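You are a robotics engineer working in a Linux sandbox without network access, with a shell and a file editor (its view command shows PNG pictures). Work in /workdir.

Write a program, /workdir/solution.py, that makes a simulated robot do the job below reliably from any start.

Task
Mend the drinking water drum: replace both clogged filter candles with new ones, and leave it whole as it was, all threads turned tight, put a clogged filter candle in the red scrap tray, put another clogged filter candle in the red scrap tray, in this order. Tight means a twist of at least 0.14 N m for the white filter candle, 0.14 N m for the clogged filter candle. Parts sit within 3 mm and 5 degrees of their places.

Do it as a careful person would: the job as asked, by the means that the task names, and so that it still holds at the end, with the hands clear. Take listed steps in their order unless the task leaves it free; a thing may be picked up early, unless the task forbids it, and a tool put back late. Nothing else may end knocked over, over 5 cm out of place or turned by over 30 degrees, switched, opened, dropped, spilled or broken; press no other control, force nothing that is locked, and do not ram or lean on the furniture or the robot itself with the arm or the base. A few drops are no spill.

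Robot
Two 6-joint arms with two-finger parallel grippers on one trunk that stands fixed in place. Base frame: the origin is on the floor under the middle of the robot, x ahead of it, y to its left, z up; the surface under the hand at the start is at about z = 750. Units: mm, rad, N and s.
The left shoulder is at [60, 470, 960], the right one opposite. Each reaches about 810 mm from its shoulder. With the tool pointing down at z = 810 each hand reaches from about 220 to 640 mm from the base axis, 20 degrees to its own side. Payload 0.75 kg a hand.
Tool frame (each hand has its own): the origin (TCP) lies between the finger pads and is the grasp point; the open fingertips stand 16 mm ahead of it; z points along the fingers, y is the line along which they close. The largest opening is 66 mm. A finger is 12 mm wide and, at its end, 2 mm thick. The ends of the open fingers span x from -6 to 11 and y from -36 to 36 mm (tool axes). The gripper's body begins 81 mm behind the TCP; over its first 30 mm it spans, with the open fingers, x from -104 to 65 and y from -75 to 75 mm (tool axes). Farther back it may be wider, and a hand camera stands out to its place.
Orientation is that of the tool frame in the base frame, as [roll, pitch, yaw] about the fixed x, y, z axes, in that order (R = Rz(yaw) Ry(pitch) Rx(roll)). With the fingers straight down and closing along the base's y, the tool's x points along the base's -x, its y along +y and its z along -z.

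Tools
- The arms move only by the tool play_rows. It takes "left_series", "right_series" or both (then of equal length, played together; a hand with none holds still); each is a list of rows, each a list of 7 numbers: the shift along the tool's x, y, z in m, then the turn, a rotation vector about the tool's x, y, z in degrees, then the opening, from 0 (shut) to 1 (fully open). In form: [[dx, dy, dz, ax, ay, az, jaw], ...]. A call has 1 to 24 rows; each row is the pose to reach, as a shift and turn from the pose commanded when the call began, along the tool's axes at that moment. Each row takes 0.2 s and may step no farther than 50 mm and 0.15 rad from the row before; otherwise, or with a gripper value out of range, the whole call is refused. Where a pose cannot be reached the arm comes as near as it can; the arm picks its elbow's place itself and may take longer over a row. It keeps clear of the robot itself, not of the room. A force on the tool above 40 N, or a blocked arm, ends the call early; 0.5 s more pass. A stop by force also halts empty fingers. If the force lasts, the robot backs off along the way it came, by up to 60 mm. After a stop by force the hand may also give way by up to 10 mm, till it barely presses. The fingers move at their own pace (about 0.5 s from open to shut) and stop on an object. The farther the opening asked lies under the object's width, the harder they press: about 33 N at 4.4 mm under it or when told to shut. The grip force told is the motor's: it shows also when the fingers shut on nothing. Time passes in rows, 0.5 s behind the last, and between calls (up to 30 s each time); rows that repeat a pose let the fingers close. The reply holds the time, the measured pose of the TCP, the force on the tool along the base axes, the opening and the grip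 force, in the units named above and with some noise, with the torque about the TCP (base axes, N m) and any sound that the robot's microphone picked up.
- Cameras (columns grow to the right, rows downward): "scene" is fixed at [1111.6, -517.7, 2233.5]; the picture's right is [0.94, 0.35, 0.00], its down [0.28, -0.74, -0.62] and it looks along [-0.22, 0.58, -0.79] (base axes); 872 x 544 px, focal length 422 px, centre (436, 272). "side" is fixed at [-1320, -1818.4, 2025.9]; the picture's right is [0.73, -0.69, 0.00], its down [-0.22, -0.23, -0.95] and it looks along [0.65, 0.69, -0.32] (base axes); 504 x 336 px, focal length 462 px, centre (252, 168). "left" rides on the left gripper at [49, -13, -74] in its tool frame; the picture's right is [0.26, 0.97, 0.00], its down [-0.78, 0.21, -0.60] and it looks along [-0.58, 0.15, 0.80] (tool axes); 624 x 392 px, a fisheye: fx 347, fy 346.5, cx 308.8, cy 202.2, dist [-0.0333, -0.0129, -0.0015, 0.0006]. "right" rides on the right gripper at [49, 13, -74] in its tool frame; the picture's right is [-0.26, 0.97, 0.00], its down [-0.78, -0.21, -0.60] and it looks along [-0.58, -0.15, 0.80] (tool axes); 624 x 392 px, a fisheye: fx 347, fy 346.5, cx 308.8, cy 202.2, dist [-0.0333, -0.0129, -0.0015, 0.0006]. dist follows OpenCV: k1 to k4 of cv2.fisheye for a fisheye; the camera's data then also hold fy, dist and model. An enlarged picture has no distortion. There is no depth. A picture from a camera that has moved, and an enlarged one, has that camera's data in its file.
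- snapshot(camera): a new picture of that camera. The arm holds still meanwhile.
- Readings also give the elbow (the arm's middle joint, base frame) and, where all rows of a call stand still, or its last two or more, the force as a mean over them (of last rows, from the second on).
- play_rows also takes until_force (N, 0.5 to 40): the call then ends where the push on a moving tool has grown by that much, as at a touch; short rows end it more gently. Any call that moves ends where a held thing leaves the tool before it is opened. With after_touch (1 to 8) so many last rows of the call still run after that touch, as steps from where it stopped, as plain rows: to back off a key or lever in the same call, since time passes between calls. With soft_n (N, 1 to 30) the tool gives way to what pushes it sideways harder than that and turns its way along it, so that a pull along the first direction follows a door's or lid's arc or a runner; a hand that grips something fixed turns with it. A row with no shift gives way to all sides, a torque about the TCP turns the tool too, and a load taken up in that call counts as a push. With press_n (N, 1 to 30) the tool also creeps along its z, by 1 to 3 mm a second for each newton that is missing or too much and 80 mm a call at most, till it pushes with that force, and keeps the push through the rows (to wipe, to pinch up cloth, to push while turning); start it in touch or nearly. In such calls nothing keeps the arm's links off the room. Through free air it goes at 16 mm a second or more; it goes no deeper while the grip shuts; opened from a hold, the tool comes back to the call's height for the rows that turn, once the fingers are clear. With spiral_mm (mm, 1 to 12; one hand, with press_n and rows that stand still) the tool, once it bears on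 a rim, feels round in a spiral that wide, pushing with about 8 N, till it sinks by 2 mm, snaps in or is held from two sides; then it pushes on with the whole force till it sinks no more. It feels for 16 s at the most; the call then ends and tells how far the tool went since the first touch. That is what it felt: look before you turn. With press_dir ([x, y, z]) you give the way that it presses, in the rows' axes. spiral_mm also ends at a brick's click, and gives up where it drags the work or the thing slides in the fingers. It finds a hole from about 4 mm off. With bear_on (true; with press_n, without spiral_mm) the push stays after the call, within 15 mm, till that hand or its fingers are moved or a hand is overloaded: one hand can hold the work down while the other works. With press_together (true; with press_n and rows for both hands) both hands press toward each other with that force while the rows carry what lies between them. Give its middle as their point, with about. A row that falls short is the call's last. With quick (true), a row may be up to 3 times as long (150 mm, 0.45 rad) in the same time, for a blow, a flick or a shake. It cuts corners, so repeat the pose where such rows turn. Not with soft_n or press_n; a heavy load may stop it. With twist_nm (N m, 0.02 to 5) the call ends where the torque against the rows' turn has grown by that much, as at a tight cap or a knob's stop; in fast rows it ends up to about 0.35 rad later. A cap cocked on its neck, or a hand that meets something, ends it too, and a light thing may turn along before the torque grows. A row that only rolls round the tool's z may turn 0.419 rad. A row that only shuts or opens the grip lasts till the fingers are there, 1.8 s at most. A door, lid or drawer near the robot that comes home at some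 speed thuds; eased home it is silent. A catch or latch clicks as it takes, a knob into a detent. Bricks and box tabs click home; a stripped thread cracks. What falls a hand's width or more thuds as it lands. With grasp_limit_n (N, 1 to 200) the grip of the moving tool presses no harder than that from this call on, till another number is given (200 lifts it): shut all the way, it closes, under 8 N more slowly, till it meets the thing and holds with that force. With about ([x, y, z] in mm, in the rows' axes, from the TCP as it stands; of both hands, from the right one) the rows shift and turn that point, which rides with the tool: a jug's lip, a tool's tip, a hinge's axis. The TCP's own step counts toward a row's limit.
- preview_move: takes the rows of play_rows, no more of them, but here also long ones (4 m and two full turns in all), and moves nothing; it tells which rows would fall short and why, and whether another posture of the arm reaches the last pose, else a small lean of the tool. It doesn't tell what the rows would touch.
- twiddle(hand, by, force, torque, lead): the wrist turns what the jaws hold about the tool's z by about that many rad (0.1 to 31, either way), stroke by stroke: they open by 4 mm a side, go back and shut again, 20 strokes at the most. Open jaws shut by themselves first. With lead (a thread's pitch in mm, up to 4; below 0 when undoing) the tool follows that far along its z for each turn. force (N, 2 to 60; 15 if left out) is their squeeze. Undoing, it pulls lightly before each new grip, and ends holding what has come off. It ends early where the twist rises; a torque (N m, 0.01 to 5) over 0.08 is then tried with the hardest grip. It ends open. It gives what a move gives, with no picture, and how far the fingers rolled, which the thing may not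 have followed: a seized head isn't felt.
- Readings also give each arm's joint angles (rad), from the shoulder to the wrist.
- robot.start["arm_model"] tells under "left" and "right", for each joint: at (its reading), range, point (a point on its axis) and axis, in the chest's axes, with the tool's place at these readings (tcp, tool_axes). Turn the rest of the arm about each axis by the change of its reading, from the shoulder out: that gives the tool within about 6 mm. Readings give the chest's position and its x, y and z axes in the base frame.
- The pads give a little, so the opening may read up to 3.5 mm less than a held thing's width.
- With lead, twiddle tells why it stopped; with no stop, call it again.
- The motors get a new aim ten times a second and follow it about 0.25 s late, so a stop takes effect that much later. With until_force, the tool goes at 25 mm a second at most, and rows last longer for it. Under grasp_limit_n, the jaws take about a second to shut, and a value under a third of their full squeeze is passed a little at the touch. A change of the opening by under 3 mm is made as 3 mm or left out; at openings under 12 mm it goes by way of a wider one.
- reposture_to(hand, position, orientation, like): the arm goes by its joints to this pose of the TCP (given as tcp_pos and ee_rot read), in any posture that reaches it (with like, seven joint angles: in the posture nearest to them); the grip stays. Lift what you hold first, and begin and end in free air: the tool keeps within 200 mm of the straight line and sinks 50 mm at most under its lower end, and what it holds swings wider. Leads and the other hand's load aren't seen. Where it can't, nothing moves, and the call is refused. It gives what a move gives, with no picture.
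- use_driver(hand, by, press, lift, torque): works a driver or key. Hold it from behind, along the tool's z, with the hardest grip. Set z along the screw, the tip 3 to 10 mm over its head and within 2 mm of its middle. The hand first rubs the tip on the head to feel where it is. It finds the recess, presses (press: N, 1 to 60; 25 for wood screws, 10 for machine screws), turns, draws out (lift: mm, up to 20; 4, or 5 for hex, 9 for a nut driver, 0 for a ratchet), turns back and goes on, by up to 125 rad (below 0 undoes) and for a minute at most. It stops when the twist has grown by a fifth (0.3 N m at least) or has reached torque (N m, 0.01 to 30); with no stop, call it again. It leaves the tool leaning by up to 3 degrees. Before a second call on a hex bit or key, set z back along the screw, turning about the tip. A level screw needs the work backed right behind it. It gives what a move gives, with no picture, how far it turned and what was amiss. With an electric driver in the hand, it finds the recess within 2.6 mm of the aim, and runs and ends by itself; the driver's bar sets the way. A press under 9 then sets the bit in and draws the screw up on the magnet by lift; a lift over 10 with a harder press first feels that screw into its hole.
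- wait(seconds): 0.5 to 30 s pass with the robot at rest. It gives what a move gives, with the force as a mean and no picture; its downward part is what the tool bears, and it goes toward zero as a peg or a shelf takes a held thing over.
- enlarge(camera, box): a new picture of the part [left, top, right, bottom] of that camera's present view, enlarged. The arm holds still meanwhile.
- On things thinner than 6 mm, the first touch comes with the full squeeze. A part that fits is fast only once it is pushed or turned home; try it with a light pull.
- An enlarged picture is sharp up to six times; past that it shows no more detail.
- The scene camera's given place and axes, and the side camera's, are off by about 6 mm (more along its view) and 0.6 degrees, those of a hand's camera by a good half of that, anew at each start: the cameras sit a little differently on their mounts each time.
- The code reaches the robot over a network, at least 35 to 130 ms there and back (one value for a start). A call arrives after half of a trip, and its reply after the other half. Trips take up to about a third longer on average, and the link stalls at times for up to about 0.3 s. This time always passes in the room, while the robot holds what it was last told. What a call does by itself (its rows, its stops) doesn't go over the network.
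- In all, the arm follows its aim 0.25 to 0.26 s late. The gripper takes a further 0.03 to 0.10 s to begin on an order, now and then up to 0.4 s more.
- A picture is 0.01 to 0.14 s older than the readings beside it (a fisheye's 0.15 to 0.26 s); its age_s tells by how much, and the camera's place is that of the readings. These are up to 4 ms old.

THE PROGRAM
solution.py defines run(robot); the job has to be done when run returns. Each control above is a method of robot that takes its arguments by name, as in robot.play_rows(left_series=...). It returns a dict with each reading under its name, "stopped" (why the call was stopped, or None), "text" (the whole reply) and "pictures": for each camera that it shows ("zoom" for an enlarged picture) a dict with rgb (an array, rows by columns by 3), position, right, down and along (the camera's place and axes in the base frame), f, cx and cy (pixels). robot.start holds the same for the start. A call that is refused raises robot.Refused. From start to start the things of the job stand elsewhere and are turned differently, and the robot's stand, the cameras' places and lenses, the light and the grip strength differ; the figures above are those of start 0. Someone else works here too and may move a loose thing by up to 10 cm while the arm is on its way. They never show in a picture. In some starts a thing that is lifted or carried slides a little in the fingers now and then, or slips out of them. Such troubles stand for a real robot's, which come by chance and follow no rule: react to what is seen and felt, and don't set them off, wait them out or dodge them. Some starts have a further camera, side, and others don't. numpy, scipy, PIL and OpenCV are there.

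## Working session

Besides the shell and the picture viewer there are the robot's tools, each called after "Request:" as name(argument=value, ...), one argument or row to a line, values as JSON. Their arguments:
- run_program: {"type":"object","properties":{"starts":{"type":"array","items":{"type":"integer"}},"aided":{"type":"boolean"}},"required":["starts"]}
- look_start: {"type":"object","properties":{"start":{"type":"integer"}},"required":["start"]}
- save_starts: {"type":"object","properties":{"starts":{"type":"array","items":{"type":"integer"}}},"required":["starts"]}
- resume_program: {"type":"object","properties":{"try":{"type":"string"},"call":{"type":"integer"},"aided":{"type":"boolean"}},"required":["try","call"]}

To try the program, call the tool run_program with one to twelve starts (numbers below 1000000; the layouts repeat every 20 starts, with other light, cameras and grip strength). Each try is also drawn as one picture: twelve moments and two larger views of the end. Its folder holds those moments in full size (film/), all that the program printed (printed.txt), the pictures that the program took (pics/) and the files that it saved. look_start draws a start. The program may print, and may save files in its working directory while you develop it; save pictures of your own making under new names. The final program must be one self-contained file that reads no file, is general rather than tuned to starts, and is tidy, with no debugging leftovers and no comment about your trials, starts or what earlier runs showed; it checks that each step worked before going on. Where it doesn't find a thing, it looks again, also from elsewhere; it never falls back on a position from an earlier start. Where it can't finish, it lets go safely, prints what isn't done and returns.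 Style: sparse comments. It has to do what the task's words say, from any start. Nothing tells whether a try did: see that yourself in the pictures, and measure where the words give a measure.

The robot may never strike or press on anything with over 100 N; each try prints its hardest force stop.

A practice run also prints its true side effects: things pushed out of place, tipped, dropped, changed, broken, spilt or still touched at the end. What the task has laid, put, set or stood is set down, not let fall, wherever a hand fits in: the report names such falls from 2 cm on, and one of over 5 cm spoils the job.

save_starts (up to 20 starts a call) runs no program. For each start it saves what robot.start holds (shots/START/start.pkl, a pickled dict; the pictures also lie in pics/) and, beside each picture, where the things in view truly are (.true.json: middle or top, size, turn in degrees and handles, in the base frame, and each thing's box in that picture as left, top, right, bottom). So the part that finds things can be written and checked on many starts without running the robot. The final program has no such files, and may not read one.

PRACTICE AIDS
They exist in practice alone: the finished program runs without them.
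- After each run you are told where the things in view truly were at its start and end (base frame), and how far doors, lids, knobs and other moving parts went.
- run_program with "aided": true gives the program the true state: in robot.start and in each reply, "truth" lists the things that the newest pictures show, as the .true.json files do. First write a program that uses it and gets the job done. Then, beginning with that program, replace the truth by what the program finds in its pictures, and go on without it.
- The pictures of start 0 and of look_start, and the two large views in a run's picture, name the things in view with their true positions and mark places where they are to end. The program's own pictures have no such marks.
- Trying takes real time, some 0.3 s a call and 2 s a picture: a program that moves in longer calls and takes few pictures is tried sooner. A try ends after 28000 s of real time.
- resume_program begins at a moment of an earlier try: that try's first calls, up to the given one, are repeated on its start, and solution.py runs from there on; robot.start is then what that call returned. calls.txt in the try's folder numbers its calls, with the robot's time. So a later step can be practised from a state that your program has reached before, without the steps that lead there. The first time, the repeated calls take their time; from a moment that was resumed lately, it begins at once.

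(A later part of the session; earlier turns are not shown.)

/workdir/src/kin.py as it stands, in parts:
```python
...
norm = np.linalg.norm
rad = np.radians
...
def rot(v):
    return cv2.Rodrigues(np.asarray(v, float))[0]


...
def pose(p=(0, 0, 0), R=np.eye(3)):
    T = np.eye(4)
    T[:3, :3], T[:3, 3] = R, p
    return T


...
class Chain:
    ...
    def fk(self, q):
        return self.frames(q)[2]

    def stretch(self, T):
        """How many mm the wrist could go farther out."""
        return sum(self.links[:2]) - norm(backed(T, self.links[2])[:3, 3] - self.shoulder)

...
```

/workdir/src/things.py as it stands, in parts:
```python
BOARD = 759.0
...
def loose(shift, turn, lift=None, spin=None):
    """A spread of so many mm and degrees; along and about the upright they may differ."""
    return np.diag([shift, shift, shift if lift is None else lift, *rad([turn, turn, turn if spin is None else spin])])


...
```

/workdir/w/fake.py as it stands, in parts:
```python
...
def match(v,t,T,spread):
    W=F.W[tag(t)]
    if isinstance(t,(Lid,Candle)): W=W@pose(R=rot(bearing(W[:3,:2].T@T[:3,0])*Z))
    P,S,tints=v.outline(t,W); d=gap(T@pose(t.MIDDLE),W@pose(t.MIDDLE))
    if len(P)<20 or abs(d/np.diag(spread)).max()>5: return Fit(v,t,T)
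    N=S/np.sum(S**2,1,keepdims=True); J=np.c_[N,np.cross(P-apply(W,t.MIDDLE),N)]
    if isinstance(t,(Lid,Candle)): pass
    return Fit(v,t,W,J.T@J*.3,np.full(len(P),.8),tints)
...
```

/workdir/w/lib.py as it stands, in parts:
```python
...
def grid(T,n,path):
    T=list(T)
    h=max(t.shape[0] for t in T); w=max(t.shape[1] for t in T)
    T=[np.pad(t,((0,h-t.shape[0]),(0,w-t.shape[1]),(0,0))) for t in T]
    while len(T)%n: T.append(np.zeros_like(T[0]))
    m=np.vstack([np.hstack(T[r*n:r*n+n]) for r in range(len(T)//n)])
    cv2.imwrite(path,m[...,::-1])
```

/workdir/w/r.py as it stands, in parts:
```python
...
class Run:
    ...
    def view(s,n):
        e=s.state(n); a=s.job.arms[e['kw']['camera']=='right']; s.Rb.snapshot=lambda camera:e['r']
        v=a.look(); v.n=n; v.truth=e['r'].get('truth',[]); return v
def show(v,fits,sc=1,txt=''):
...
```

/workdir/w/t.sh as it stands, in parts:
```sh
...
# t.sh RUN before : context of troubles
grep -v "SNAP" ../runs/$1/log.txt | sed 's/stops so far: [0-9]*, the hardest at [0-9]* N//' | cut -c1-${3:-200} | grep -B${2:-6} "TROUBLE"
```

```bash
cd /workdir/w && cat > t24.py <<'E'
from r import *
import re
rows=[]
for n in (0,1,2,8,10,19):
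    R=Run(f'013_start{n}')
    for e in R.LOG:
        if e['name']=='snapshot': continue
        side=e['kw'].get('hand') or ('left' if 'left_series' in e['kw'] else 'right')
        a=R.job.arms[side=='right']; q=np.array(e['r'][side+'_joint angles'])[a.chain.live]
        F=norm(e['r'][side+'_force']); rows.append((a.chain.stretch(a.chain.fk(q)),F,e['name']=='play_rows',e['who'][-1]=='press' or 'turn' in e['who'] or 'snug' in e['who']))
        if e['r']['stopped'] and 'torque' not in e['r']['stopped']:
            print(n,e['n'],side,e['who'][-3:],q,'stretch',round(rows[-1][0]),e['r']['stopped'][:260])
        for l in e['r']['text'].split('\n'):
            if re.search('sound|heard|thud|crack|click',l): print('   SOUND',n,e['n'],e['who'][-3:],l[:150])
rows=np.array(rows,float)
for lo,hi in ((0,10),(10,15),(15,20),(20,25),(25,30),(30,40),(40,60),(60,100),(100,400)):
    for kind in (0,1):
        m=(rows[:,0]>lo)&(rows[:,0]<=hi)&(rows[:,2]==kind)&(rows[:,3]==0)
        if m.any(): print(lo,hi,'rows' if kind else 'jump',m.sum(),np.percentile(rows[m,1],[50,90,100]))
E
python t24.py; for n in 0 1 2 8 10 19; do echo start $n; grep -B3 "gauge \[" ../runs/013_start$n/log.txt | grep "SNAP\|gauge \[" | sed -E 's/.*(SNAP l [a-z_.]*).*/&/' | grep -o "whit\[[0-9]*,[0-9]*,8[456][0-9]\]y[-0-9]*t[0-9]*\|DRUM[^ ]*\|gauge \[.*" | tr '\n' ' ' | sed 's/\(gauge \[[^]]*\]\)/\1\n/g' | awk '{print}' | grep -v "1[0-9]\.[0-9]*\]\|2[0-9]\.[0-9]*\]"; done
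```

```text
0 558 right ['lay', 'lower', 'move'] [ 0.47  0.58  1.66 -0.35  0.65  0.97] stretch 154 stopped in row 7 (right hand): the force on the tool passed its limit at 40 N (the readings are from after the stop); the commanded pose is now the measured one
1 458 left ['put_in', 'go', 'jump'] [ 0.97  0.76  1.16  0.56  0.75 -0.8 ] stretch 69 stopped (left hand): the force on the tool passed its limit at 40 N (the readings are from after the stop); the commanded pose is now the measured one
2 644 right ['lay', 'lower', 'move'] [ 0.61  0.81  1.22 -0.45  1.34  2.2 ] stretch 77 stopped in row 3 (right hand): the force on the tool passed its limit at 43 N (the readings are from after the stop); the commanded pose is now the measured one
10 90 left ['loosen', 'turn', 'press'] [0.67 0.83 0.85 0.   1.48 1.84] stretch 32 stopped in row 2 (left hand): the force on the tool passed its limit at 40 N (the readings are from after the stop); the commanded pose is now the measured one
10 535 left ['put_in', 'go', 'jump'] [ 0.72  0.76  1.06  0.57  0.96 -1.11] stretch 56 stopped (left hand): the force on the tool passed its limit at 40 N (the readings are from after the stop); the commanded pose is now the measured one
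10 694 right ['look_at', 'go', 'jump'] [ 0.43  0.49  1.13 -0.02  1.41  0.2 ] stretch 65 stopped (right hand): the held thing left the tool; the commanded pose is now the measured one
19 147 right ['go', 'jump', 'jump'] [0.99 1.11 0.56 0.01 1.03 0.06] stretch 10 stopped (right hand): the force on the tool passed its limit at 40 N (the readings are from after the stop); the commanded pose is now the measured one
19 538 right ['look_at', 'go', 'jump'] [0.88 0.98 0.83 0.   0.79 0.02] stretch 30 stopped (right hand): the force on the tool passed its limit at 40 N (the readings are from after the stop); the commanded pose is now the measured one
0 10 jump 1 [18.26 18.26 18.26]
0 10 rows 6 [19.67 33.74 33.86]
10 15 jump 3 [25.94 26.25 26.32]
10 15 rows 10 [18.74 34.18 34.21]
15 20 jump 6 [28.67 31.9  32.51]
15 20 rows 16 [17.76 34.21 37.98]
20 25 jump 8 [32.32 33.5  33.86]
20 25 rows 28 [22.8  32.84 34.96]
25 30 jump 18 [24.56 30.71 33.74]
25 30 rows 30 [16.07 30.53 37.18]
30 40 jump 36 [24.39 30.14 32.39]
30 40 rows 111 [12.65 29.   31.97]
40 60 jump 99 [21.83 27.12 32.19]
40 60 rows 214 [13.99 26.78 31.88]
60 100 jump 166 [17.89 22.53 28.4 ]
60 100 rows 376 [10.35 22.3  36.95]
100 400 jump 302 [13.64 18.11 22.22]
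100 400 rows 538 [ 9.83 17.72 37.45]
start 0
 whit[427,197,856]y113t0 DRUM[427,247,838]y-90t0 gauge [0.7 7.2]
 whit[418,199,849]y110t0 DRUM[421,249,838]y-93t0 gauge [ 0.5 -1.8]
 whit[424,304,856]y140t0 whit[423,204,849]y112t0 DRUM[423,254,838]y-91t0 gauge [0.2 7.1]
 whit[412,308,849]y141t0 whit[413,208,849]y114t0 DRUM[413,258,838]y-89t0 gauge [0.2 0.2]
 
start 1
 whit[432,98,858]y105t1 DRUM[430,149,838]y-90t0 gauge [3.2 9.9]
 whit[431,96,868]y103t1 DRUM[430,149,838]y-90t0 gauge [ 2.9 19. ]
 whit[431,97,858]y106t0 DRUM[430,149,838]y-90t0 gauge [2.6 9.2]
 whit[424,104,849]y104t0 DRUM[426,154,838]y-92t0 gauge [ 0.4 -1.4]
 
start 2
 whit[528,199,867]y-14t1 DRUM[528,251,838]y-91t0 gauge [ 2.7 19. ]
 whit[529,200,856]y-13t0 DRUM[529,250,838]y-91t0 gauge [1.9 7. ]
 whit[522,198,849]y-11t0 DRUM[525,248,838]y-92t0 gauge [ 0.4 -1.5]
 whit[526,301,856]y-120t0 whit[525,201,849]y-9t0 DRUM[525,251,838]y-91t0 gauge [0.4 7. ]
 whit[518,302,849]y-115t0 whit[520,202,849]y-8t0 DRUM[519,252,838]y-89t0 gauge [0.3 0.3]
 
start 8
 whit[477,298,856]y116t0 DRUM[477,348,838]y-90t0 gauge [0.8 7.1]
 whit[465,299,849]y112t0 DRUM[468,349,838]y-94t0 gauge [ 0.6 -0.7]
 whit[474,396,867]y-101t0 whit[471,297,849]y113t0 DRUM[474,347,838]y-93t0 gauge [ 2.8 19. ]
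 whit[477,397,856]y-100t0 whit[471,298,849]y113t0 DRUM[474,347,838]y-93t0 gauge [0.5 7. ]
 whit[472,402,849]y-99t0 whit[468,302,849]y114t0 DRUM[470,352,838]y-93t0 gauge [0.4 0.6]
 
start 10
 whit[497,119,856]y139t0 DRUM[494,169,838]y-87t0 gauge [0.6 6.9]
 whit[494,125,849]y135t0 DRUM[494,175,838]y-91t0 gauge [ 0.4 -0.6]
 whit[539,216,856]y28t0 whit[545,116,849]y139t0 DRUM[542,166,838]y-87t0 gauge [0.3 7.1]
 whit[547,212,849]y25t0 whit[549,112,849]y137t0 DRUM[548,162,838]y-89t0 gauge [0.4 0.6]
 
start 19
 whit[529,301,856]y161t0 DRUM[529,351,838]y-90t0 gauge [0.6 7.1]
 whit[518,309,849]y157t0 DRUM[521,359,838]y-94t0 gauge [ 0.5 -2.4]
 whit[529,410,856]y-102t0 whit[520,311,849]y156t0 DRUM[524,360,838]y-95t0 gauge [1.2 7.3]
 whit[533,410,849]y-105t0 whit[522,310,849]y154t0 DRUM[528,360,838]y-96t0 gauge [0.2 0.8]
 
```

```bash
cd /workdir/w && for n in 0 2; do echo start $n; awk '/^== scrap/{p=1} p' ../runs/013_start$n/log.txt | grep "SNAP\|track\|find\|TROUBLE\|==" | sed -E 's/(SNAP . [a-z_.]*).*(red[^ ]*).*/\1 \2/' | cut -c1-150 | head -70; done
```

```text
start 0
== scrap ['clogged1'] try 0 t769.0
#509 SNAP r close_on.see red[473,-235,786]y-90t0
     track clogged1 0.87/125 [439.6 -38.  781.8] tilt 88.8 err [-0.4  6.  -2.2] moved [-1.5  1.6 -2.1] 
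#512 SNAP r close_on.see red[473,-235,786]y-90t0
     track clogged1 0.90/151 [439.1 -37.5 784. ] tilt 88.2 err [-0.9  6.5 -0. ] moved [-0.5  0.6  2.2] 
#519 SNAP r seek.look_at red[473,-235,786]y-90t0
     find tray 0.64/19 [ 450.6 -231.9  785.8] tilt 0.1 yaw 0.2 err [-22.4   3.1  -0.2]
     track tray 0.62/19 [ 450.6 -232.1  786. ] tilt 0.0 yaw 0.2 err [-22.4   2.9  -0. ] moved [ 0.  -0.2 -0. ] 
#520 SNAP r scrap.lay red[473,-235,786]y-90t0
     track clogged1 0.88/138 [ 455.5 -258.3 1057.2] tilt 58.0 err [0.5 4.7 0.2] moved [-0.9  0.4  1.7] 
#523 SNAP r scrap.lay red[473,-235,786]y-90t0
     track clogged1 0.89/138 [ 449.7 -185.2  870.7] tilt 89.9 err [-0.3  4.8  0.7] moved [ 0.  0. -0.] 
#530 SNAP r lay.see red[471,-234,786]y-89t0
     track clogged1 0.89/127 [ 451.4 -190.9  787.8] tilt 87.9 err [-0.6  5.1  0.8] moved [ 0.4 -5.4 -0.3] 
#532 SNAP r seek.look_at red[471,-234,786]y-89t0
     find tray 0.86/106 [ 469.9 -228.8  785.4] tilt 0.3 yaw 1.2 err [-1.1  5.2 -0.6]
     track tray 0.86/106 [ 469.9 -228.8  785.4] tilt 0.1 yaw 1.2 err [-1.1  5.2 -0.6] moved [-0.   0.1 -0.6] 
#533 SNAP r logged.scrap red[471,-234,786]y-89t0
     track clogged1 0.64/67 [ 450.9 -189.8  786.2] tilt 88.4 err [-1.1  6.2 -0.8] moved [-0.5  1.1 -1.6] 
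== scrap ['clogged0'] try 0 t803.3
#536 SNAP r close_on.see red[471,-234,786]y-89t0
     track clogged0 0.82/125 [416.1  72.6 780.7] tilt 85.4 err [ 3.1  8.6 -2.3] moved [ 2.1  1.7 -0.5] 
#538 SNAP r close_on.see red[471,-234,786]y-89t0
     track clogged0 0.85/152 [412.   69.3 783.7] tilt 88.4 err [-1.   5.3  0.7] moved [-4.1 -3.2  3.2] 
#540 SNAP r close_on.see red[471,-234,786]y-89t0
     track clogged0 0.83/150 [412.2  68.6 783.5] tilt 88.6 err [-0.8  4.6  0.5] moved [ 0.2 -0.7 -0.2] 
#549 SNAP r seek.look_at red[471,-234,786]y-89t0
     find tray 0.56/15 [ 517.3 -232.2  786.5] tilt 0.4 yaw 0.2 err [46.3  1.8  0.5]
     track tray 0.57/15 [ 517.5 -232.   786. ] tilt 0.0 yaw -0.0 err [46.5  2.   0. ] moved [0.  0.3 0. ] 
#550 SNAP r scrap.lay red[471,-234,786]y-89t0
     track clogged0 0.86/140 [ 451.6 -256.2 1064.8] tilt 59.8 err [ 0.6  3.8 -0.2] moved [-1.   1.5  1.5] 
#552 SNAP r scrap.lay red[471,-234,786]y-89t0
     track clogged0 0.88/137 [ 518.8 -278.2  874.4] tilt 90.0 err [1.8 3.8 0.4] moved [ 0.1 -0.   0. ] 
#562 SNAP r lay.see red[475,-232,786]y-89t0
     track clogged0 0.36/130 [ 531.3 -276.6  807.2] tilt 85.8 err [14.3  1.4 -3.8] moved [14.4  2.  18.9] UNSURE
!! TROUBLE the clogged candle was not seen at its place ['scrap', 'lay', 'see']
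== scrap ['clogged0'] try 1 t843.9
#567 SNAP r seek.look_at red[475,-232,786]y-89t0
     find clogged0 None
#569 SNAP r seek.look_at red[475,-232,786]y-89t0
     find clogged0 None
#571 SNAP r seek.look_at red[475,-232,786]y-89t0
     find clogged0 None
#573 SNAP r seek.look_at red[475,-232,786]y-89t0
     find clogged0 None
#575 SNAP r seek.look_at red[475,-232,786]y-89t0
     find clogged0 None
#577 SNAP r seek.look_at red[475,-232,786]y-89t0
     find clogged0 None
#581 SNAP l seek.look_at red[475,-232,786]y-89t0
     find clogged0 None
#583 SNAP l seek.look_at red[475,-232,786]y-89t0
     find clogged0 None
#585 SNAP l seek.look_at red[475,-232,786]y-89t0
     find clogged0 None
#587 SNAP l seek.look_at red[475,-232,786]y-89t0
     find clogged0 None
!! TROUBLE the clogged candle cannot be found ['scrap', 'fetch', 'seek']
== scrap ['clogged0'] try 2 t889.2
#594 SNAP r seek.look_at red[475,-232,786]y-89t0
     find clogged0 None
#596 SNAP r seek.look_at red[475,-232,786]y-89t0
     find clogged0 None
#598 SNAP r seek.look_at red[475,-232,786]y-89t0
     find clogged0 None
#600 SNAP r seek.look_at red[475,-232,786]y-89t0
     find clogged0 None
#602 SNAP r seek.look_at red[475,-232,786]y-89t0
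     find clogged0 None
#604 SNAP r seek.look_at red[475,-232,786]y-89t0
start 2
== scrap ['clogged1'] try 0 t825.3
#576 SNAP r close_on.see red[573,-235,786]y-90t0
     track clogged1 0.88/127 [536.8 -43.5 782.4] tilt 88.3 err [-1.2 -0.5 -0.6] moved [ 1.4 -1.2 -3.1] 
#581 SNAP r close_on.see red[573,-235,786]y-90t0
     track clogged1 0.88/157 [535.9 -44.  785.1] tilt 87.9 err [-2.1 -1.   2.1] moved [-0.9 -0.4  2.7] 
#584 SNAP r close_on.see red[573,-235,786]y-90t0
     track clogged1 0.87/151 [534.8 -43.3 785.5] tilt 87.8 err [-3.2 -0.3  2.5] moved [-1.2  0.7  0.4] 
#591 SNAP r seek.look_at red[573,-235,786]y-90t0
     find tray None
#593 SNAP r seek.look_at red[573,-235,786]y-90t0
     find tray 0.60/25 [ 589.5 -238.   786. ] tilt 0.2 yaw -0.9 err [16.5 -3.  -0. ]
     track tray 0.62/24 [ 589.4 -238.   786. ] tilt 0.0 yaw -1.1 err [16.4 -3.  -0. ] moved [ 0.  0. -0.] 
#594 SNAP r scrap.lay red[573,-235,786]y-90t0
     track clogged1 0.89/139 [ 565.7 -269.5 1057.5] tilt 53.1 err [-4.3 -4.5  1.5] moved [ 0.5 -1.1  1. ] 
#597 SNAP r scrap.lay red[573,-235,786]y-90t0
     track clogged1 0.91/137 [ 587.5 -190.6  871.1] tilt 89.7 err [-1.5 -3.6  1.1] moved [-0. -0. -0.] 
#604 SNAP r lay.see red[575,-234,786]y-90t0
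     track clogged1 0.86/130 [ 590.6 -191.1  788.4] tilt 87.6 err [-1.4 -3.1  1.4] moved [0.9 0.3 0.2] 
#606 SNAP r seek.look_at red[575,-234,786]y-90t0
     find tray 0.80/87 [ 572.9 -237.9  783.9] tilt 1.4 yaw -0.7 err [-2.1 -3.9 -2.1]
     track tray 0.78/86 [ 572.2 -237.8  784.7] tilt 0.1 yaw -1.2 err [-2.8 -3.8 -1.3] moved [-1.   0.6 -1.3] 
#607 SNAP r logged.scrap red[575,-234,786]y-90t0
     track clogged1 0.67/69 [ 591.2 -192.5  789.9] tilt 88.5 err [-0.8 -4.5  2.9] moved [ 0.6 -1.4  1.5] 
== scrap ['clogged0'] try 0 t864.9
#610 SNAP r close_on.see red[575,-234,786]y-90t0
     track clogged0 0.85/124 [492.4  47.1 786.4] tilt 87.7 err [-1.6  1.1  2.4] moved [0.1 0.6 0.4] 
#616 SNAP r close_on.see red[575,-234,786]y-90t0
     track clogged0 0.87/147 [490.8  47.  786.6] tilt 87.8 err [-3.2  1.   2.6] moved [-1.6 -0.1  0.2] 
#625 SNAP r seek.look_at red[575,-234,786]y-90t0
     find tray None
#628 SNAP r seek.look_at red[575,-234,786]y-90t0
     find tray None
#631 SNAP r seek.look_at red[575,-234,786]y-90t0
     find tray 0.74/59 [ 548.9 -257.5  785.5] tilt 0.3 yaw -90.9 err [-26.1 -23.5  -0.5]
     track tray 0.72/59 [ 548.4 -257.5  785.9] tilt 0.0 yaw -90.9 err [-26.6 -23.5  -0.1] moved [-0.6  0.1 -0.1] 
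#632 SNAP r scrap.lay red[575,-234,786]y-90t0
     track clogged0 0.81/130 [ 496.4 -269.6 1012.2] tilt 85.5 err [-4.6 -1.6  1.2] moved [-0.8 -0.5 -0.6] 
!! TROUBLE the right hand has no room or reach ['scrap', 'lay', 'wrapped', 'choose']
== scrap ['clogged0'] try 1 t898.2
#635 SNAP r seek.look_at red[575,-234,786]y-90t0
     find tray None
#637 SNAP r seek.look_at red[575,-234,786]y-90t0
     find tray None
#639 SNAP r seek.look_at red[575,-234,786]y-90t0
     find tray 0.64/51 [ 549.3 -258.4  785.4] tilt 0.3 yaw -91.0 err [-25.7 -24.4  -0.6]
     track tray 0.67/51 [ 549.1 -258.   786. ] tilt 0.0 yaw -91.1 err [-25.9 -24.   -0. ] moved [-0.3  0.2 -0. ] 
#640 SNAP r scrap.lay red[575,-234,786]y-90t0
     track clogged0 0.78/132 [ 500.9 -230.4 1053.2] tilt 71.6 err [-4.1 -3.4  1.2] moved [0.2 0.1 0.1] 
#642 SNAP r scrap.lay red[575,-234,786]y-90t0
     track clogged0 0.87/129 [ 503.7 -252.3  889.7] tilt 88.8 err [-3.3 -3.3  0.7] moved [-0.   0.1 -0.1] 
!! TROUBLE the right arm was stopped ['scrap', 'lay', 'lower', 'move', 'follow', 'play', 'ended']
== scrap ['clogged0'] try 2 t914.2
#647 SNAP r seek.look_at red[577,-267,786]y-83t0
     find tray None
#649 SNAP r seek.look_at red[577,-267,786]y-83t0
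     find tray None
#652 SNAP r seek.look_at red[577,-267,786]y-83t0
     find tray 0.66/54 [ 600.7 -289.3  787.2] tilt 1.4 yaw 96.1 err [ 23.7 -22.3   1.2]
     track tray 0.69/54 [ 600.8 -289.3  786. ] tilt 0.0 yaw 96.9 err [ 23.8 -22.3   0. ] moved [ 0.5 -0.5  0. ] 
#653 SNAP r scrap.lay red[577,-267,786]y-83t0
     track clogged0 0.23/125 [ 491.4 -241.1 1075.5] tilt 64.5 err [-17.6  -8.1  -0.5] moved [-3.2 -5.   5.5] UNSURE
#655 SNAP r scrap.lay red[577,-267,786]y-83t0
     track clogged0 0.10/136 [ 563.5 -302.2  888.7] tilt 88.7 err [ -3.5  -4.2 -10.3] moved [ 0.1 -4.1  0. ] UNSURE
#664 SNAP r lay.see red[577,-270,786]y-83t0
     track clogged0 0.27/115 [ 570.1 -297.7  792.2] tilt 89.9 err [ -0.9  -0.7 -17.8] moved [5.4 3.4 4.2] UNSURE
!! TROUBLE the clogged candle was not seen at its place ['scrap', 'lay', 'see']
== scrap ['clogged0'] try 3 t946.4
#669 SNAP r seek.look_at red[577,-270,786]y-83t0
     find clogged0 None
#671 SNAP r seek.look_at red[577,-270,786]y-83t0
```

```bash
cd /workdir/w && cat > t25.py <<'E'
from r import *
ims=[]
for n,calls in ((0,(519,523,532,549,552,562)),(2,(591,597,631))):
    R=Run(f'013_start{n}')
    for c in calls:
        v=R.view(c); t=R.job.tray
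        o=[o for o in v.truth if 'tray' in o['name']][0]
        T=pose((*o['centre'][:2],BOARD),rot(rad(o['yaw']+90)*Z))
        f=v.match(t,T,loose(4,.5,1.5,2)); ims.append(show(v,[f],0.8,f' {len(f.hits)}'))
grid(ims,3,'o.png')
E
python t25.py
```

```text
(no output)
```

View /workdir/w/o.png

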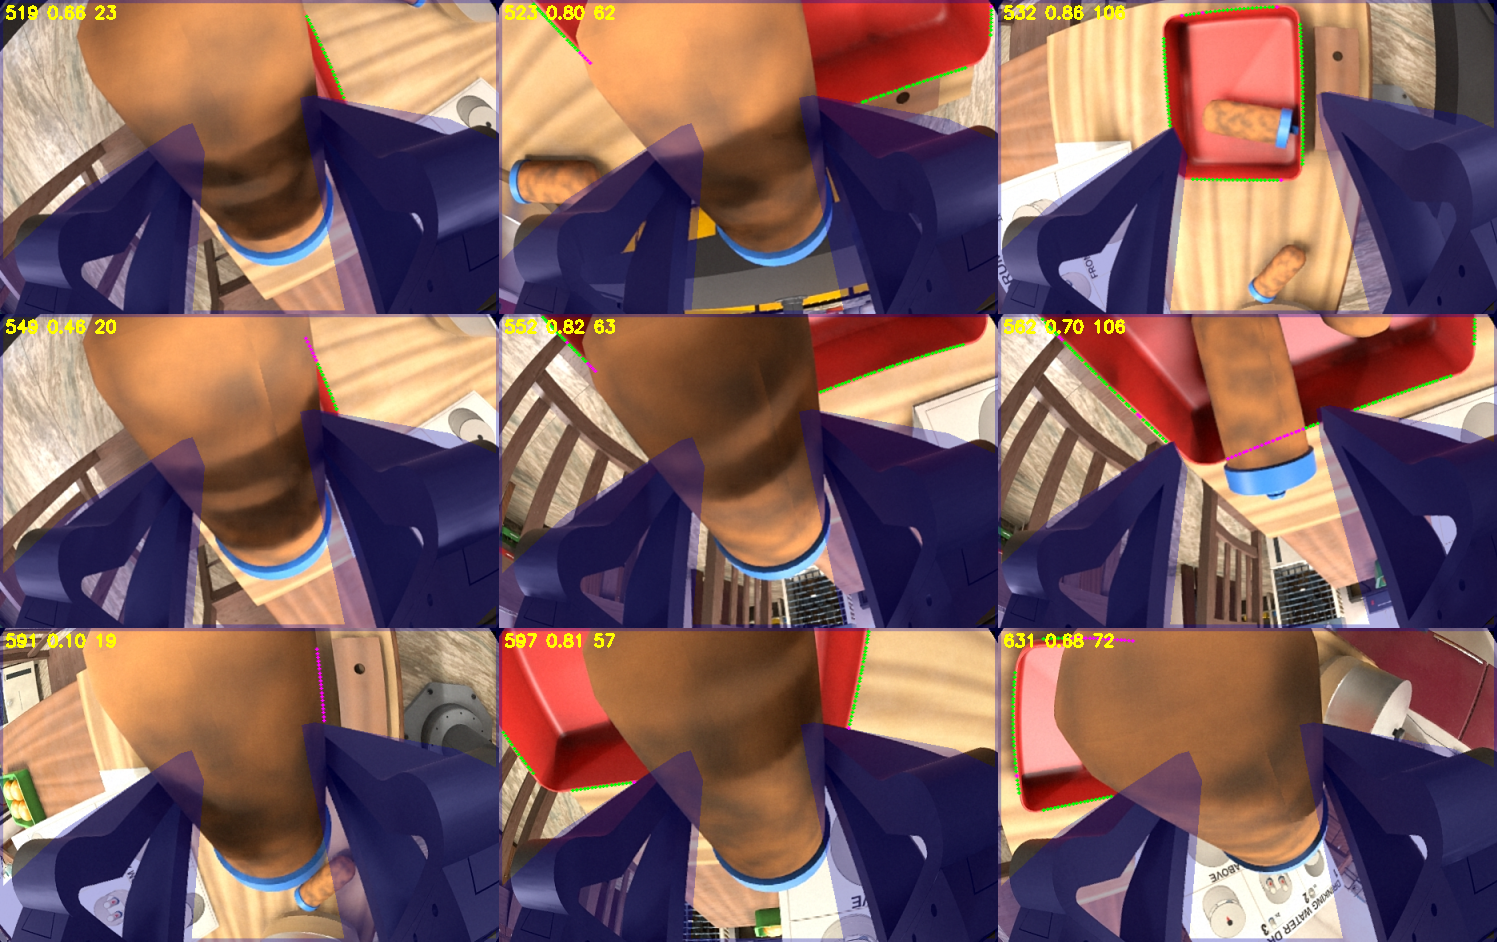

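```bash
cd /workdir/w && grep -h -A2 "SNAP l put_in.see\|SNAP l gauge.see" ../runs/013_start2/log.txt | sed -E 's/(SNAP . [a-z_.]*).*(DRUM[^ ]*).*/\1 \2/' | cut -c1-150 | head -40; for n in 0 1 8 10 19; do grep -h -A1 "SNAP l put_in.see" ../runs/013_start$n/log.txt | grep -B1 "track drum" | sed -E 's/(SNAP . [a-z_.]*).*(DRUM[^ ]*).*/\1 \2/' | cut -c1-150; done
```

```text
#194 SNAP l put_in.see DRUM[528,251,838]y-91t0
     track new0 0.82/127 [449.1 -79.5 868.1] tilt 31.2 err [-4.9 -2.5  1.1] moved [-0.6  0.3 -0.7] 
     plan [0.53 0.57 0.8  0.   1.68 1.8 ] [523. 201. 889.] [-0.01  0.   -1.  ]
--
#197 SNAP l put_in.see DRUM[528,251,838]y-91t0
     track drum 0.45/197 [522.5 259.6 833.9] tilt 9.4 yaw 88.1 err [-5.5  8.6 -4.1] moved [-4.8 -3.1 -5.2] UNSURE
!! TROUBLE the drum was not seen at its place ['put_in', 'see']
--
#201 SNAP l put_in.see DRUM[528,251,838]y-91t0
     track new0 0.60/127 [ 410.9  304.6 1084.3] tilt 14.9 err [-5.1 -4.4  2.3] moved [ 0.3 -0.1 -0.2] 
     plan [ 0.55  0.3   1.23 -0.    1.4   1.4 ] [495. 207. 889.] [-0.    0.01 -1.  ]
--
#203 SNAP l put_in.see DRUM[528,251,838]y-91t0
     track drum 0.59/190 [526.2 252.2 839. ] tilt 0.8 yaw 54.3 err [-1.8  1.2  1. ] moved [1.5 4.1 0.9] 
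     track new0 0.78/128 [ 485.9  212.9 1007. ] tilt 13.0 err [-4.1 -0.1  2. ] moved [ 0.1 -0.  -0. ] 
--
#209 SNAP l gauge.see DRUM[528,251,838]y-91t0
     track drum 0.42/161 [524.3 249.5 839.1] tilt 0.4 yaw 54.1 err [-3.7 -1.5  1.1] moved [-1.1 -2.3  1.1] UNSURE
!! TROUBLE the drum was not seen at its place ['put_in', 'wrapped', 'gauge', 'see']
--
#213 SNAP l put_in.see DRUM[528,251,838]y-91t0
     track new0 0.61/126 [ 410.5  305.6 1085.2] tilt 14.4 err [-4.5 -2.4  2.2] moved [0.  0.  0.1] 
     plan [ 0.54  0.43  1.02 -0.    1.59  1.4 ] [496. 209. 889.] [-0.  0. -1.]
--
#215 SNAP l put_in.see DRUM[528,251,838]y-91t0
     track drum 0.59/173 [525.4 250.8 838.2] tilt 0.2 yaw 54.9 err [-2.6 -0.2  0.2] moved [0.3 1.2 0.2] 
     track new0 0.78/126 [ 490.9  211.6 1005.3] tilt 6.2 err [-4.1 -0.4  1.3] moved [ 0.1  0.1 -0. ] 
--
#217 SNAP l gauge.see DRUM[528,251,838]y-91t0
     track drum 0.41/154 [523.6 249.1 836.9] tilt 0.5 yaw 56.5 err [-4.4 -1.9 -1.1] moved [-1.7 -2.3 -1.1] UNSURE
!! TROUBLE the drum was not seen at its place ['put_in', 'wrapped', 'gauge', 'see']
--
#222 SNAP l put_in.see DRUM[528,251,838]y-91t0
     track new0 0.59/126 [ 402.8  243.6 1088.6] tilt 15.1 err [-5.2 -2.4  1.6] moved [0.1 0.1 0.1] 
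     plan [ 0.54  0.44  1.01 -0.01  1.59 -0.2 ] [499. 207. 889.] [ 0.  0. -1.]
--
#224 SNAP l put_in.see DRUM[528,251,838]y-91t0
     track drum 0.49/204 [528.  249.3 836.5] tilt 0.2 yaw 61.3 err [-0.  -1.7 -1.5] moved [ 4.2 -0.9 -1.5] UNSURE
!! TROUBLE the drum was not seen at its place ['put_in', 'see']
--
#188 SNAP l put_in.see DRUM[427,248,838]y-90t0
     track drum 0.59/156 [425.9 253.9 836.3] tilt 0.2 yaw 89.9 err [-1.1  5.9 -1.7] moved [-0.4  1.1 -1.7] 
--
#388 SNAP l put_in.see DRUM[423,254,838]y-91t0
     track drum 0.77/186 [420.5 262.9 837.6] tilt 0.2 yaw 89.3 err [-2.5  8.9 -0.4] moved [-2.5  3.9 -0.4] 
#198 SNAP l put_in.see DRUM[430,149,838]y-90t0
     track drum 0.56/206 [433.7 153.3 837.4] tilt 1.5 yaw 89.8 err [ 3.7  4.3 -0.6] moved [ 0.9  2.1 -0.6] 
#199 SNAP l put_in.see DRUM[477,347,838]y-90t0
     track drum 0.66/156 [472.1 348.3 831.3] tilt 0.2 yaw 88.6 err [-4.9  1.3 -6.7] moved [-1.6 -0.8 -6.7] 
--
#395 SNAP l put_in.see DRUM[474,347,838]y-93t0
     track drum 0.74/156 [467.5 347.4 837.1] tilt 0.1 yaw 85.7 err [-6.5  0.4 -0.9] moved [-4.6 -0.7 -0.9] 
#226 SNAP l put_in.see DRUM[494,169,838]y-87t0
     track drum 0.68/203 [495.6 169.5 836.2] tilt 0.3 yaw 93.6 err [ 1.6  0.5 -1.8] moved [-2.4  0.5 -1.8] 
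--
#540 SNAP l put_in.see DRUM[540,166,838]y-86t0
     track drum 0.76/120 [540.8 166.8 835.4] tilt 0.7 yaw 92.9 err [ 0.8  0.8 -2.6] moved [ 8.1 29.3 -2.6] 
#203 SNAP l put_in.see DRUM[529,352,838]y-90t0
     track drum 0.60/148 [536.8 352.6 836.5] tilt 0.1 yaw 89.9 err [ 7.8  0.6 -1.5] moved [-0.1  0.9 -1.5] 
--
#399 SNAP l put_in.see DRUM[525,360,838]y-95t0
     track drum 0.75/175 [532.  357.4 837.5] tilt 0.2 yaw 84.2 err [ 7.  -2.6 -0.5] moved [-1.4  1.7 -0.5] 
```

```bash
cd /workdir/w && cat > t25.py <<'E'
from r import *
ims=[]
for n,calls in ((2,(197,201,203)),(0,(188,388)),(1,(198,)),(8,(199,203,220))):
    R=Run(f'013_start{n}')
    for c in calls:
        v=R.view(c); t=R.job.drum; t.lost=False
        o=[o for o in v.truth if o['name']=='filter drum'][0]
        T=pose((*o['centre'][:2],BOARD),rot(rad(o['yaw']+180)*Z))
        f=v.match(t,T,loose(4,.5,1.5,1)); ims.append(show(v,[f],0.8,f' {len(f.hits)}'))
grid(ims,3,'o.png')
E
python t25.py
```

```text
(no output)
```

View /workdir/w/o.png

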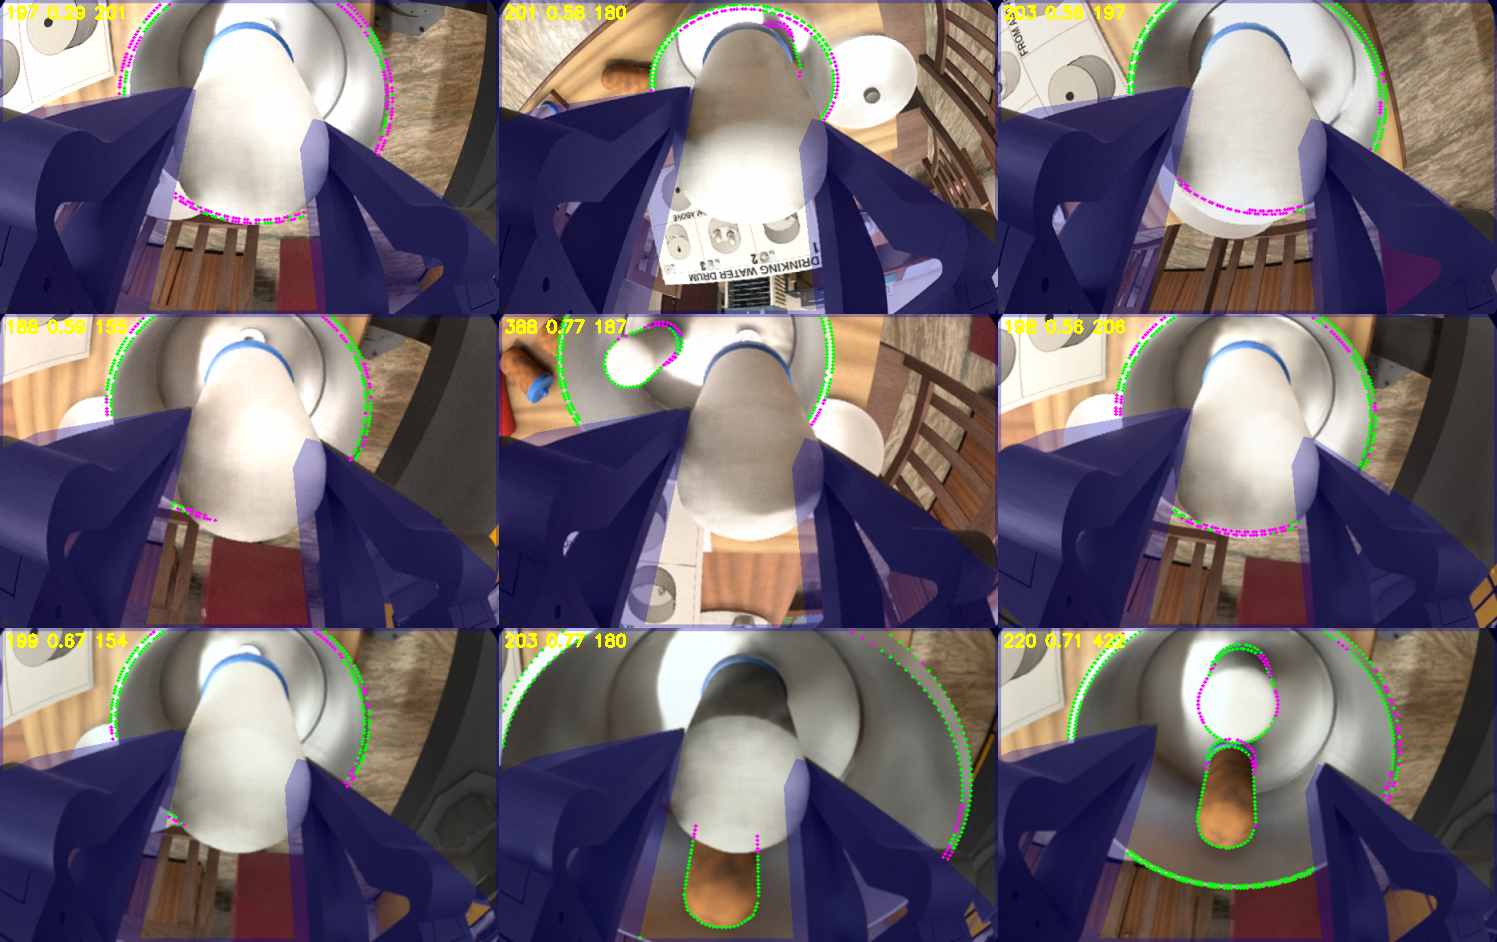

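```bash
cd /workdir/w && sed -n 196,244p ../runs/013_start1/log.txt | sed 's/stops so far: [0-9]*, the hardest at [0-9]* N//' | sed -E 's/(SNAP . [a-z_.]*).*(clog\[[0-9]*,-?[0-9]*,7[^ ]*).*/\1 \2/' | cut -c1-170; grep -h "plan" ../runs/013*/log.txt | sed 's/\[ */[/' | awk '{if ($6<0.4) print}' | head; echo; sed -n 904,936p ../runs/013_start10/log.txt | sed 's/stops so far: [0-9]*, the hardest at [0-9]* N//' | cut -c1-230
```

```text
#134 t211.4 go.jump l 0 [332.8, 383.4, 1281.5] q [ 0.28 -0.46  1.39  0.03  1.52  0.01] F [7.4, -4.3, 12.3] Mz 0.09 w 57.6
#135 SNAP r lay_aside.lay drum[642,291,780]y-90t0 whit[335,-295,826]y-90t0 whit[335,-385,826]y-90t0 clog[388,-95,863]y18t30 DRUM[430,149,838]y-90t0 red[473,-335,786]y-90t
     track clogged0 0.85/142 [388.5 -95.2 864.5] tilt 29.9 err [ 0.5 -0.2  1.5] moved [-0.7  2.8  2.1] 
     plan [ 1.01  0.58  1.46 -0.54  0.79  1.12] [380. -47. 846.] [ 0.49  0.11 -0.86]
#136 t216.3 go.jump r 0 [409.6, -38.9, 845.6] q [ 1.01  0.62  1.46 -0.5   0.77  1.11] F [11.5, 17.6, -7.2] Mz -0.12 w 45.4
#137 SNAP r lay_aside.lay drum[642,291,780]y-90t0 whit[335,-295,826]y-90t0 whit[335,-385,826]y-90t0 clog[403,-40,844]y102t88 DRUM[430,149,838]y-90t0 red[473,-335,786]y-90
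     track clogged0 0.83/140 [405.1 -40.9 845.3] tilt 88.3 err [ 2.1 -0.9  1.3] moved [ 0.1  0.1 -0. ] 
#138 t217.7 lower.move r 3 [414.2, -32.4, 824.2] q [ 1.01  0.66  1.51 -0.62  0.64  1.26] F [1.8, 1.7, 4.2] Mz -0.19 w 45.6
#139 t218.9 lower.move r 3 [412.7, -40.4, 796.4] q [ 1.01  0.7   1.51 -0.63  0.62  1.29] F [-1.2, 2.7, 3.9] Mz -0.11 w 45.6
#140 t220.6 lower.move r 5 [413.3, -40.2, 786.3] q [ 1.01  0.72  1.52 -0.66  0.6   1.33] F [-4.0, -3.9, 10.1] Mz -0.29 w 45.6
#141 t221.6 release.press r 2 [413.3, -40.0, 786.2] q [ 1.01  0.72  1.52 -0.66  0.59  1.33] F [5.4, 11.2, -1.2] Mz -0.31 w 45.6
#142 t222.8 release.grip r 2 [413.3, -40.1, 786.3] q [ 1.    0.72  1.52 -0.66  0.59  1.33] F [2.0, 3.0, -3.1] Mz 0.14 w 57.5
#143 t224.6 release.move r 6 [375.2, -45.9, 849.5] q [ 1.07  0.53  1.63 -0.59  0.69  1.28] F [8.8, 14.8, -6.5] Mz 0.08 w 57.5
#144 SNAP r lay.see clog[413,-88,784]y-85t92
     track clogged0 0.19/110 [405.9 -37.8 782. ] tilt 89.6 err [-7.1 50.2 -2. ] moved [-0.5  3.9 -2. ] UNSURE
!! TROUBLE the clogged candle was not seen at its place ['lay_aside', 'lay', 'see']
#145 t226.0 release.press r 2 [374.7, -46.6, 849.1] q [ 1.07  0.53  1.63 -0.59  0.69  1.29] F [3.0, 3.6, -1.2] Mz 0.01 w 57.5
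#146 t227.0 release.grip r 2 [374.7, -46.6, 849.1] q [ 1.07  0.53  1.63 -0.59  0.69  1.29] F [2.5, 3.6, -1.0] Mz -0.04 w 57.5
#147 t228.8 release.move r 6 [340.9, -54.5, 909.0] q [ 1.13  0.36  1.68 -0.54  0.81  1.25] F [7.5, 14.0, -4.7] Mz 0.13 w 57.5
== lay_aside ['clogged0'] try 1 t228.8
     plan [ 0.97  0.43  1.11 -0.    1.59  0.32] [ 331.  -72. 1014.] [ 0.  0. -1.]
#148 t231.3 go.jump r 0 [328.8, -71.5, 1010.7] q [0.97 0.42 1.14 0.02 1.56 0.32] F [-11.5, -16.9, -7.0] Mz -0.06 w 57.5
#149 SNAP r seek.look_at clog[414,-92,784]y-85t92
     find clogged0 0.77/78 [413.4 -93.9 787.1] tilt 88.9 err [-0.6 -1.9  3.1]
     track clogged0 0.76/78 [413.5 -93.8 787.2] tilt 88.4 err [-0.5 -1.8  3.2] moved [0.  0.  0.2] 
     plan [ 0.84  0.62  1.32 -0.06  1.15  0.75] [418. -93. 847.] [ 0.08  0.01 -1.  ]
#150 t235.1 close_on.grip r 2 [329.0, -72.3, 1011.2] q [0.97 0.42 1.14 0.01 1.57 0.32] F [3.9, 5.9, 4.5] Mz -0.01 w 66.0
#151 t236.4 go.jump r 0 [411.9, -94.6, 859.8] q [ 0.83  0.62  1.33 -0.04  1.13  0.77] F [1.9, 2.9, 5.2] Mz -0.02 w 66.0
#152 SNAP r close_on.see clog[414,-92,784]y-85t92
     track clogged0 0.83/121 [416.1 -93.2 781.4] tilt 89.2 err [ 2.1 -1.2 -2.6] moved [ 2.7  0.6 -5.9] 
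#153 t237.8 close_on.move r 3 [413.8, -92.1, 825.9] q [ 0.84  0.65  1.4  -0.08  0.99  0.79] F [2.7, 2.7, 5.4] Mz -0.01 w 66.0
#154 SNAP r close_on.see clog[414,-92,784]y-85t92
     track clogged0 0.85/151 [416.6 -93.6 784.7] tilt 88.5 err [ 2.6 -1.6  0.7] moved [ 0.5 -0.4  3.2] 
#155 t239.6 close_on.move r 5 [420.6, -92.3, 784.1] q [ 0.83  0.73  1.4  -0.09  0.89  0.8 ] F [1.6, 2.5, 4.0] Mz -0.09 w 66.0
#156 t240.7 shut.grip r 2 [421.0, -92.5, 783.6] q [ 0.83  0.73  1.4  -0.09  0.89  0.8 ] F [5.6, 8.3, 12.0] Mz -0.05 w 43.9
#157 t242.6 pick_up.move r 6 [419.0, -92.0, 840.1] q [ 0.83  0.64  1.37 -0.07  1.02  0.76] F [-1.3, 0.6, -11.0] Mz 0.02 w 43.7
#158 SNAP r lay_aside.lay drum[642,291,780]y-90t0 whit[335,-295,826]y-90t0 whit[335,-385,826]y-90t0 clog[413,-93,840]y-84t91 DRUM[430,149,838]y-90t0 red[473,-335,786]y-90
     track clogged0 0.89/140 [415.  -94.3 841.4] tilt 88.3 err [ 2.  -1.3  1.4] moved [-1.3 -0.4  0.1] 
     plan [ 0.9   0.74  1.08 -0.04  1.23  0.36] [405. -40. 853.] [ 0.09  0.05 -0.99]
#159 t247.6 go.jump r 0 [407.1, -33.2, 865.1] q [ 0.9   0.74  1.09 -0.01  1.21  0.35] F [-14.4, -18.4, -3.4] Mz 0.01 w 43.7
#160 SNAP r lay_aside.lay drum[642,291,780]y-90t0 whit[335,-295,826]y-90t0 whit[335,-385,826]y-90t0 clog[401,-38,865]y-56t89 DRUM[430,149,838]y-90t0 red[473,-335,786]y-90
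     track clogged0 0.90/138 [404.8 -39.7 866.3] tilt 89.6 err [ 3.8 -1.7  1.3] moved [-0.1 -0.1  0. ] 
#161 t249.2 lower.move r 4 [410.0, -34.7, 795.8] q [ 0.9   0.84  1.15 -0.03  1.04  0.39] F [2.9, 3.0, 3.1] Mz -0.01 w 43.7
#162 t250.9 lower.move r 5 [409.0, -32.2, 784.0] q [ 0.9   0.85  1.16 -0.02  1.    0.39] F [-4.3, -6.8, 10.6] Mz -0.01 w 43.7
#163 t251.8 release.press r 2 [409.1, -32.0, 784.2] q [ 0.9   0.85  1.16 -0.02  1.    0.39] F [-6.5, -8.3, -1.7] Mz -0.03 w 43.7
#164 t253.0 release.grip r 2 [409.3, -31.5, 784.4] q [ 0.9   0.85  1.16 -0.02  1.    0.39] F [-6.1, -8.8, -1.9] Mz -0.02 w 57.6
#165 t254.8 release.move r 6 [404.1, -33.7, 856.8] q [ 0.91  0.72  1.15 -0.02  1.13  0.37] F [2.0, 1.7, -8.1] Mz -0.01 w 57.6
#166 SNAP r lay.see clog[400,-32,783]y-61t92
     track clogged0 0.86/119 [404.2 -33.6 784.8] tilt 88.9 err [ 4.2 -1.6  1.8] moved [-1.8  6.8  0.8] 

== scrap ['clogged1'] try 0 t978.8
     plan [ 0.6   0.62  1.38 -0.    0.81  0.  ] [ 542. -140.  845.] [ 0.27  0.18 -0.95]
#681 t980.4 close_on.grip r 2 [335.5, -389.8, 1278.0] q [ 0.3  -0.45  1.38 -0.03  1.54 -0.03] F [-3.5, -2.1, -7.8] Mz 0.07 w 65.6 
#682 t981.8 go.jump r 0 [489.6, -261.1, 1113.9] q [ 0.46  0.08  1.37 -0.02  1.19  0.01] F [-6.9, -4.4, -2.7] Mz -0.01 w 65.6 
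#683 t983.2 go.jump r 0 [516.7, -154.1, 849.5] q [ 0.61  0.63  1.38 -0.02  0.84 -0.03] F [4.7, 1.9, 5.2] Mz 0.0 w 65.6 
#684 SNAP r close_on.see drum[552,163,930]y-87t0 whit[549,213,849]y26t0 whit[551,113,849]y137t0 clog[538,-142,784]y-54t92 clog[510,-43,783]y-49t92 red[573,-335,786]y-90t0 DRUM[550,163,838]y-89t0 filt[846,-56,892]y-90t0
     track clogged1 0.88/131 [ 539.5 -143.2  782.3] tilt 88.9 err [ 1.5 -1.2 -1.7] moved [ 1.4 -1.  -2.5] 
#685 t984.6 close_on.move r 3 [530.6, -149.6, 821.8] q [ 0.6   0.71  1.33 -0.02  0.78 -0.03] F [-14.1, -8.5, 1.5] Mz -0.05 w 65.6 
#686 SNAP r close_on.see drum[552,163,930]y-87t0 whit[549,213,849]y26t0 whit[551,113,849]y137t0 clog[538,-142,784]y-54t92 clog[510,-43,783]y-49t92 red[573,-335,786]y-90t0 DRUM[550,163,838]y-89t0 filt[846,-56,892]y-90t0
     track clogged1 0.88/154 [ 539.  -142.   785.8] tilt 88.3 err [1.  0.  1.8] moved [-0.5  1.2  3.4] 
#687 t986.4 close_on.move r 5 [539.9, -140.2, 782.2] q [ 0.61  0.82  1.28 -0.03  0.73  0.  ] F [-15.4, -9.4, 3.8] Mz -0.02 w 65.6 
#688 t987.4 close_on.move r 2 [541.7, -138.8, 784.0] q [ 0.61  0.82  1.27 -0.03  0.73 -0.03] F [-10.8, -8.5, 4.0] Mz -0.05 w 65.6 
#689 t988.4 close_on.move r 2 [537.5, -139.6, 780.4] q [ 0.61  0.82  1.28 -0.02  0.73 -0.03] F [3.9, 2.2, 3.5] Mz 0.03 w 65.6 
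#690 t989.4 close_on.move r 2 [539.7, -140.0, 782.1] q [ 0.61  0.82  1.27 -0.03  0.73  0.  ] F [-12.2, -9.3, 2.8] Mz -0.02 w 65.6 
#691 t990.4 close_on.move r 2 [541.5, -138.8, 783.8] q [ 0.61  0.82  1.27 -0.03  0.73 -0.02] F [-16.5, -9.9, 3.4] Mz 0.02 w 65.6 
#692 t991.6 shut.grip r 2 [542.4, -137.9, 784.1] q [ 0.61  0.82  1.27 -0.02  0.72 -0.03] F [-1.0, 0.2, 3.0] Mz -0.06 w 45.6 
#693 t993.4 pick_up.move r 6 [538.7, -141.7, 824.2] q [ 0.61  0.75  1.24 -0.02  0.85 -0.03] F [-2.3, -0.5, -9.8] Mz -0.01 w 45.6 
     plan [ 0.34  0.38  1.11 -0.    1.65  0.32] [ 499. -317. 1044.] [ 0. -0. -1.]
#694 t995.3 go.jump r 0 [530.7, -259.0, 982.0] q [ 0.43  0.49  1.13 -0.02  1.41  0.2 ] F [3.2, 3.2, 5.3] Mz -0.03 w 0.0  stopped (right hand): the held thing left the tool; the commanded pose is now the measured one
!! TROUBLE the clogged candle slipped out of the right hand ['scrap', 'seek', 'look_at', 'go', 'jump', 'ended', 'check_loads']
#695 t996.4 release.press r 2 [532.3, -256.7, 979.8] q [ 0.43  0.49  1.14 -0.03  1.39  0.2 ] F [10.8, 3.7, 0.2] Mz 0.02 w 0.0 
#696 t998.2 release.grip r 2 [532.4, -257.1, 979.8] q [ 0.43  0.49  1.14 -0.03  1.39  0.2 ] F [4.3, 1.5, 2.7] Mz -0.02 w 57.8 
#697 t1000.0 release.move r 6 [523.2, -261.1, 1055.8] q [ 0.43  0.44  0.96 -0.03  1.58  0.2 ] F [-2.4, -2.1, -9.1] Mz 0.0 w 57.8 
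== scrap ['clogged1'] try 1 t1000.0
     plan [0.27 0.53 0.96 0.32 1.77 0.6 ] [ 503. -284. 1025.] [-0.2   0.26 -0.94]
#698 t1002.3 go.jump r 0 [500.4, -286.4, 1028.7] q [0.27 0.53 0.94 0.3  1.81 0.59] F [-22.2, -6.2, -9.0] Mz -0.09 w 57.8 
#699 SNAP r seek.look_at drum[552,163,930]y-87t0 whit[549,213,849]y26t0 whit[551,113,849]y137t0 clog[592,-406,788]y105t92 clog[510,-43,783]y-49t92 red[571,-336,786]y-90t0 filt[846,-56,892]y-90t0
     find clogged1 0.63/41 [ 594.5 -406.6  782. ] tilt 89.9 err [ 2.5 -0.6 -6. ]
     track clogged1 0.63/41 [ 594.1 -406.4  782.8] tilt 89.7 err [ 2.1 -0.4 -5.2] moved [-0.4  0.2  0.7] 
#700 t1005.8 go.jump r 0 [441.2, -327.4, 1174.0] q [0.29 0.05 1.15 0.14 1.67 0.26] F [16.2, 3.1, 12.9] Mz 0.02 w 57.8 
#701 t1007.1 go.jump r 0 [337.0, -389.2, 1279.8] q [ 0.3  -0.46  1.39 -0.03  1.52 -0.03] F [7.9, 0.8, 13.0] Mz 0.03 w 57.8 
!! TROUBLE the left hand has no room or reach ['scrap', 'fetch', 'pick_up', 'wrapped', 'choose']
== scrap ['clogged1'] try 2 t1007.1
```

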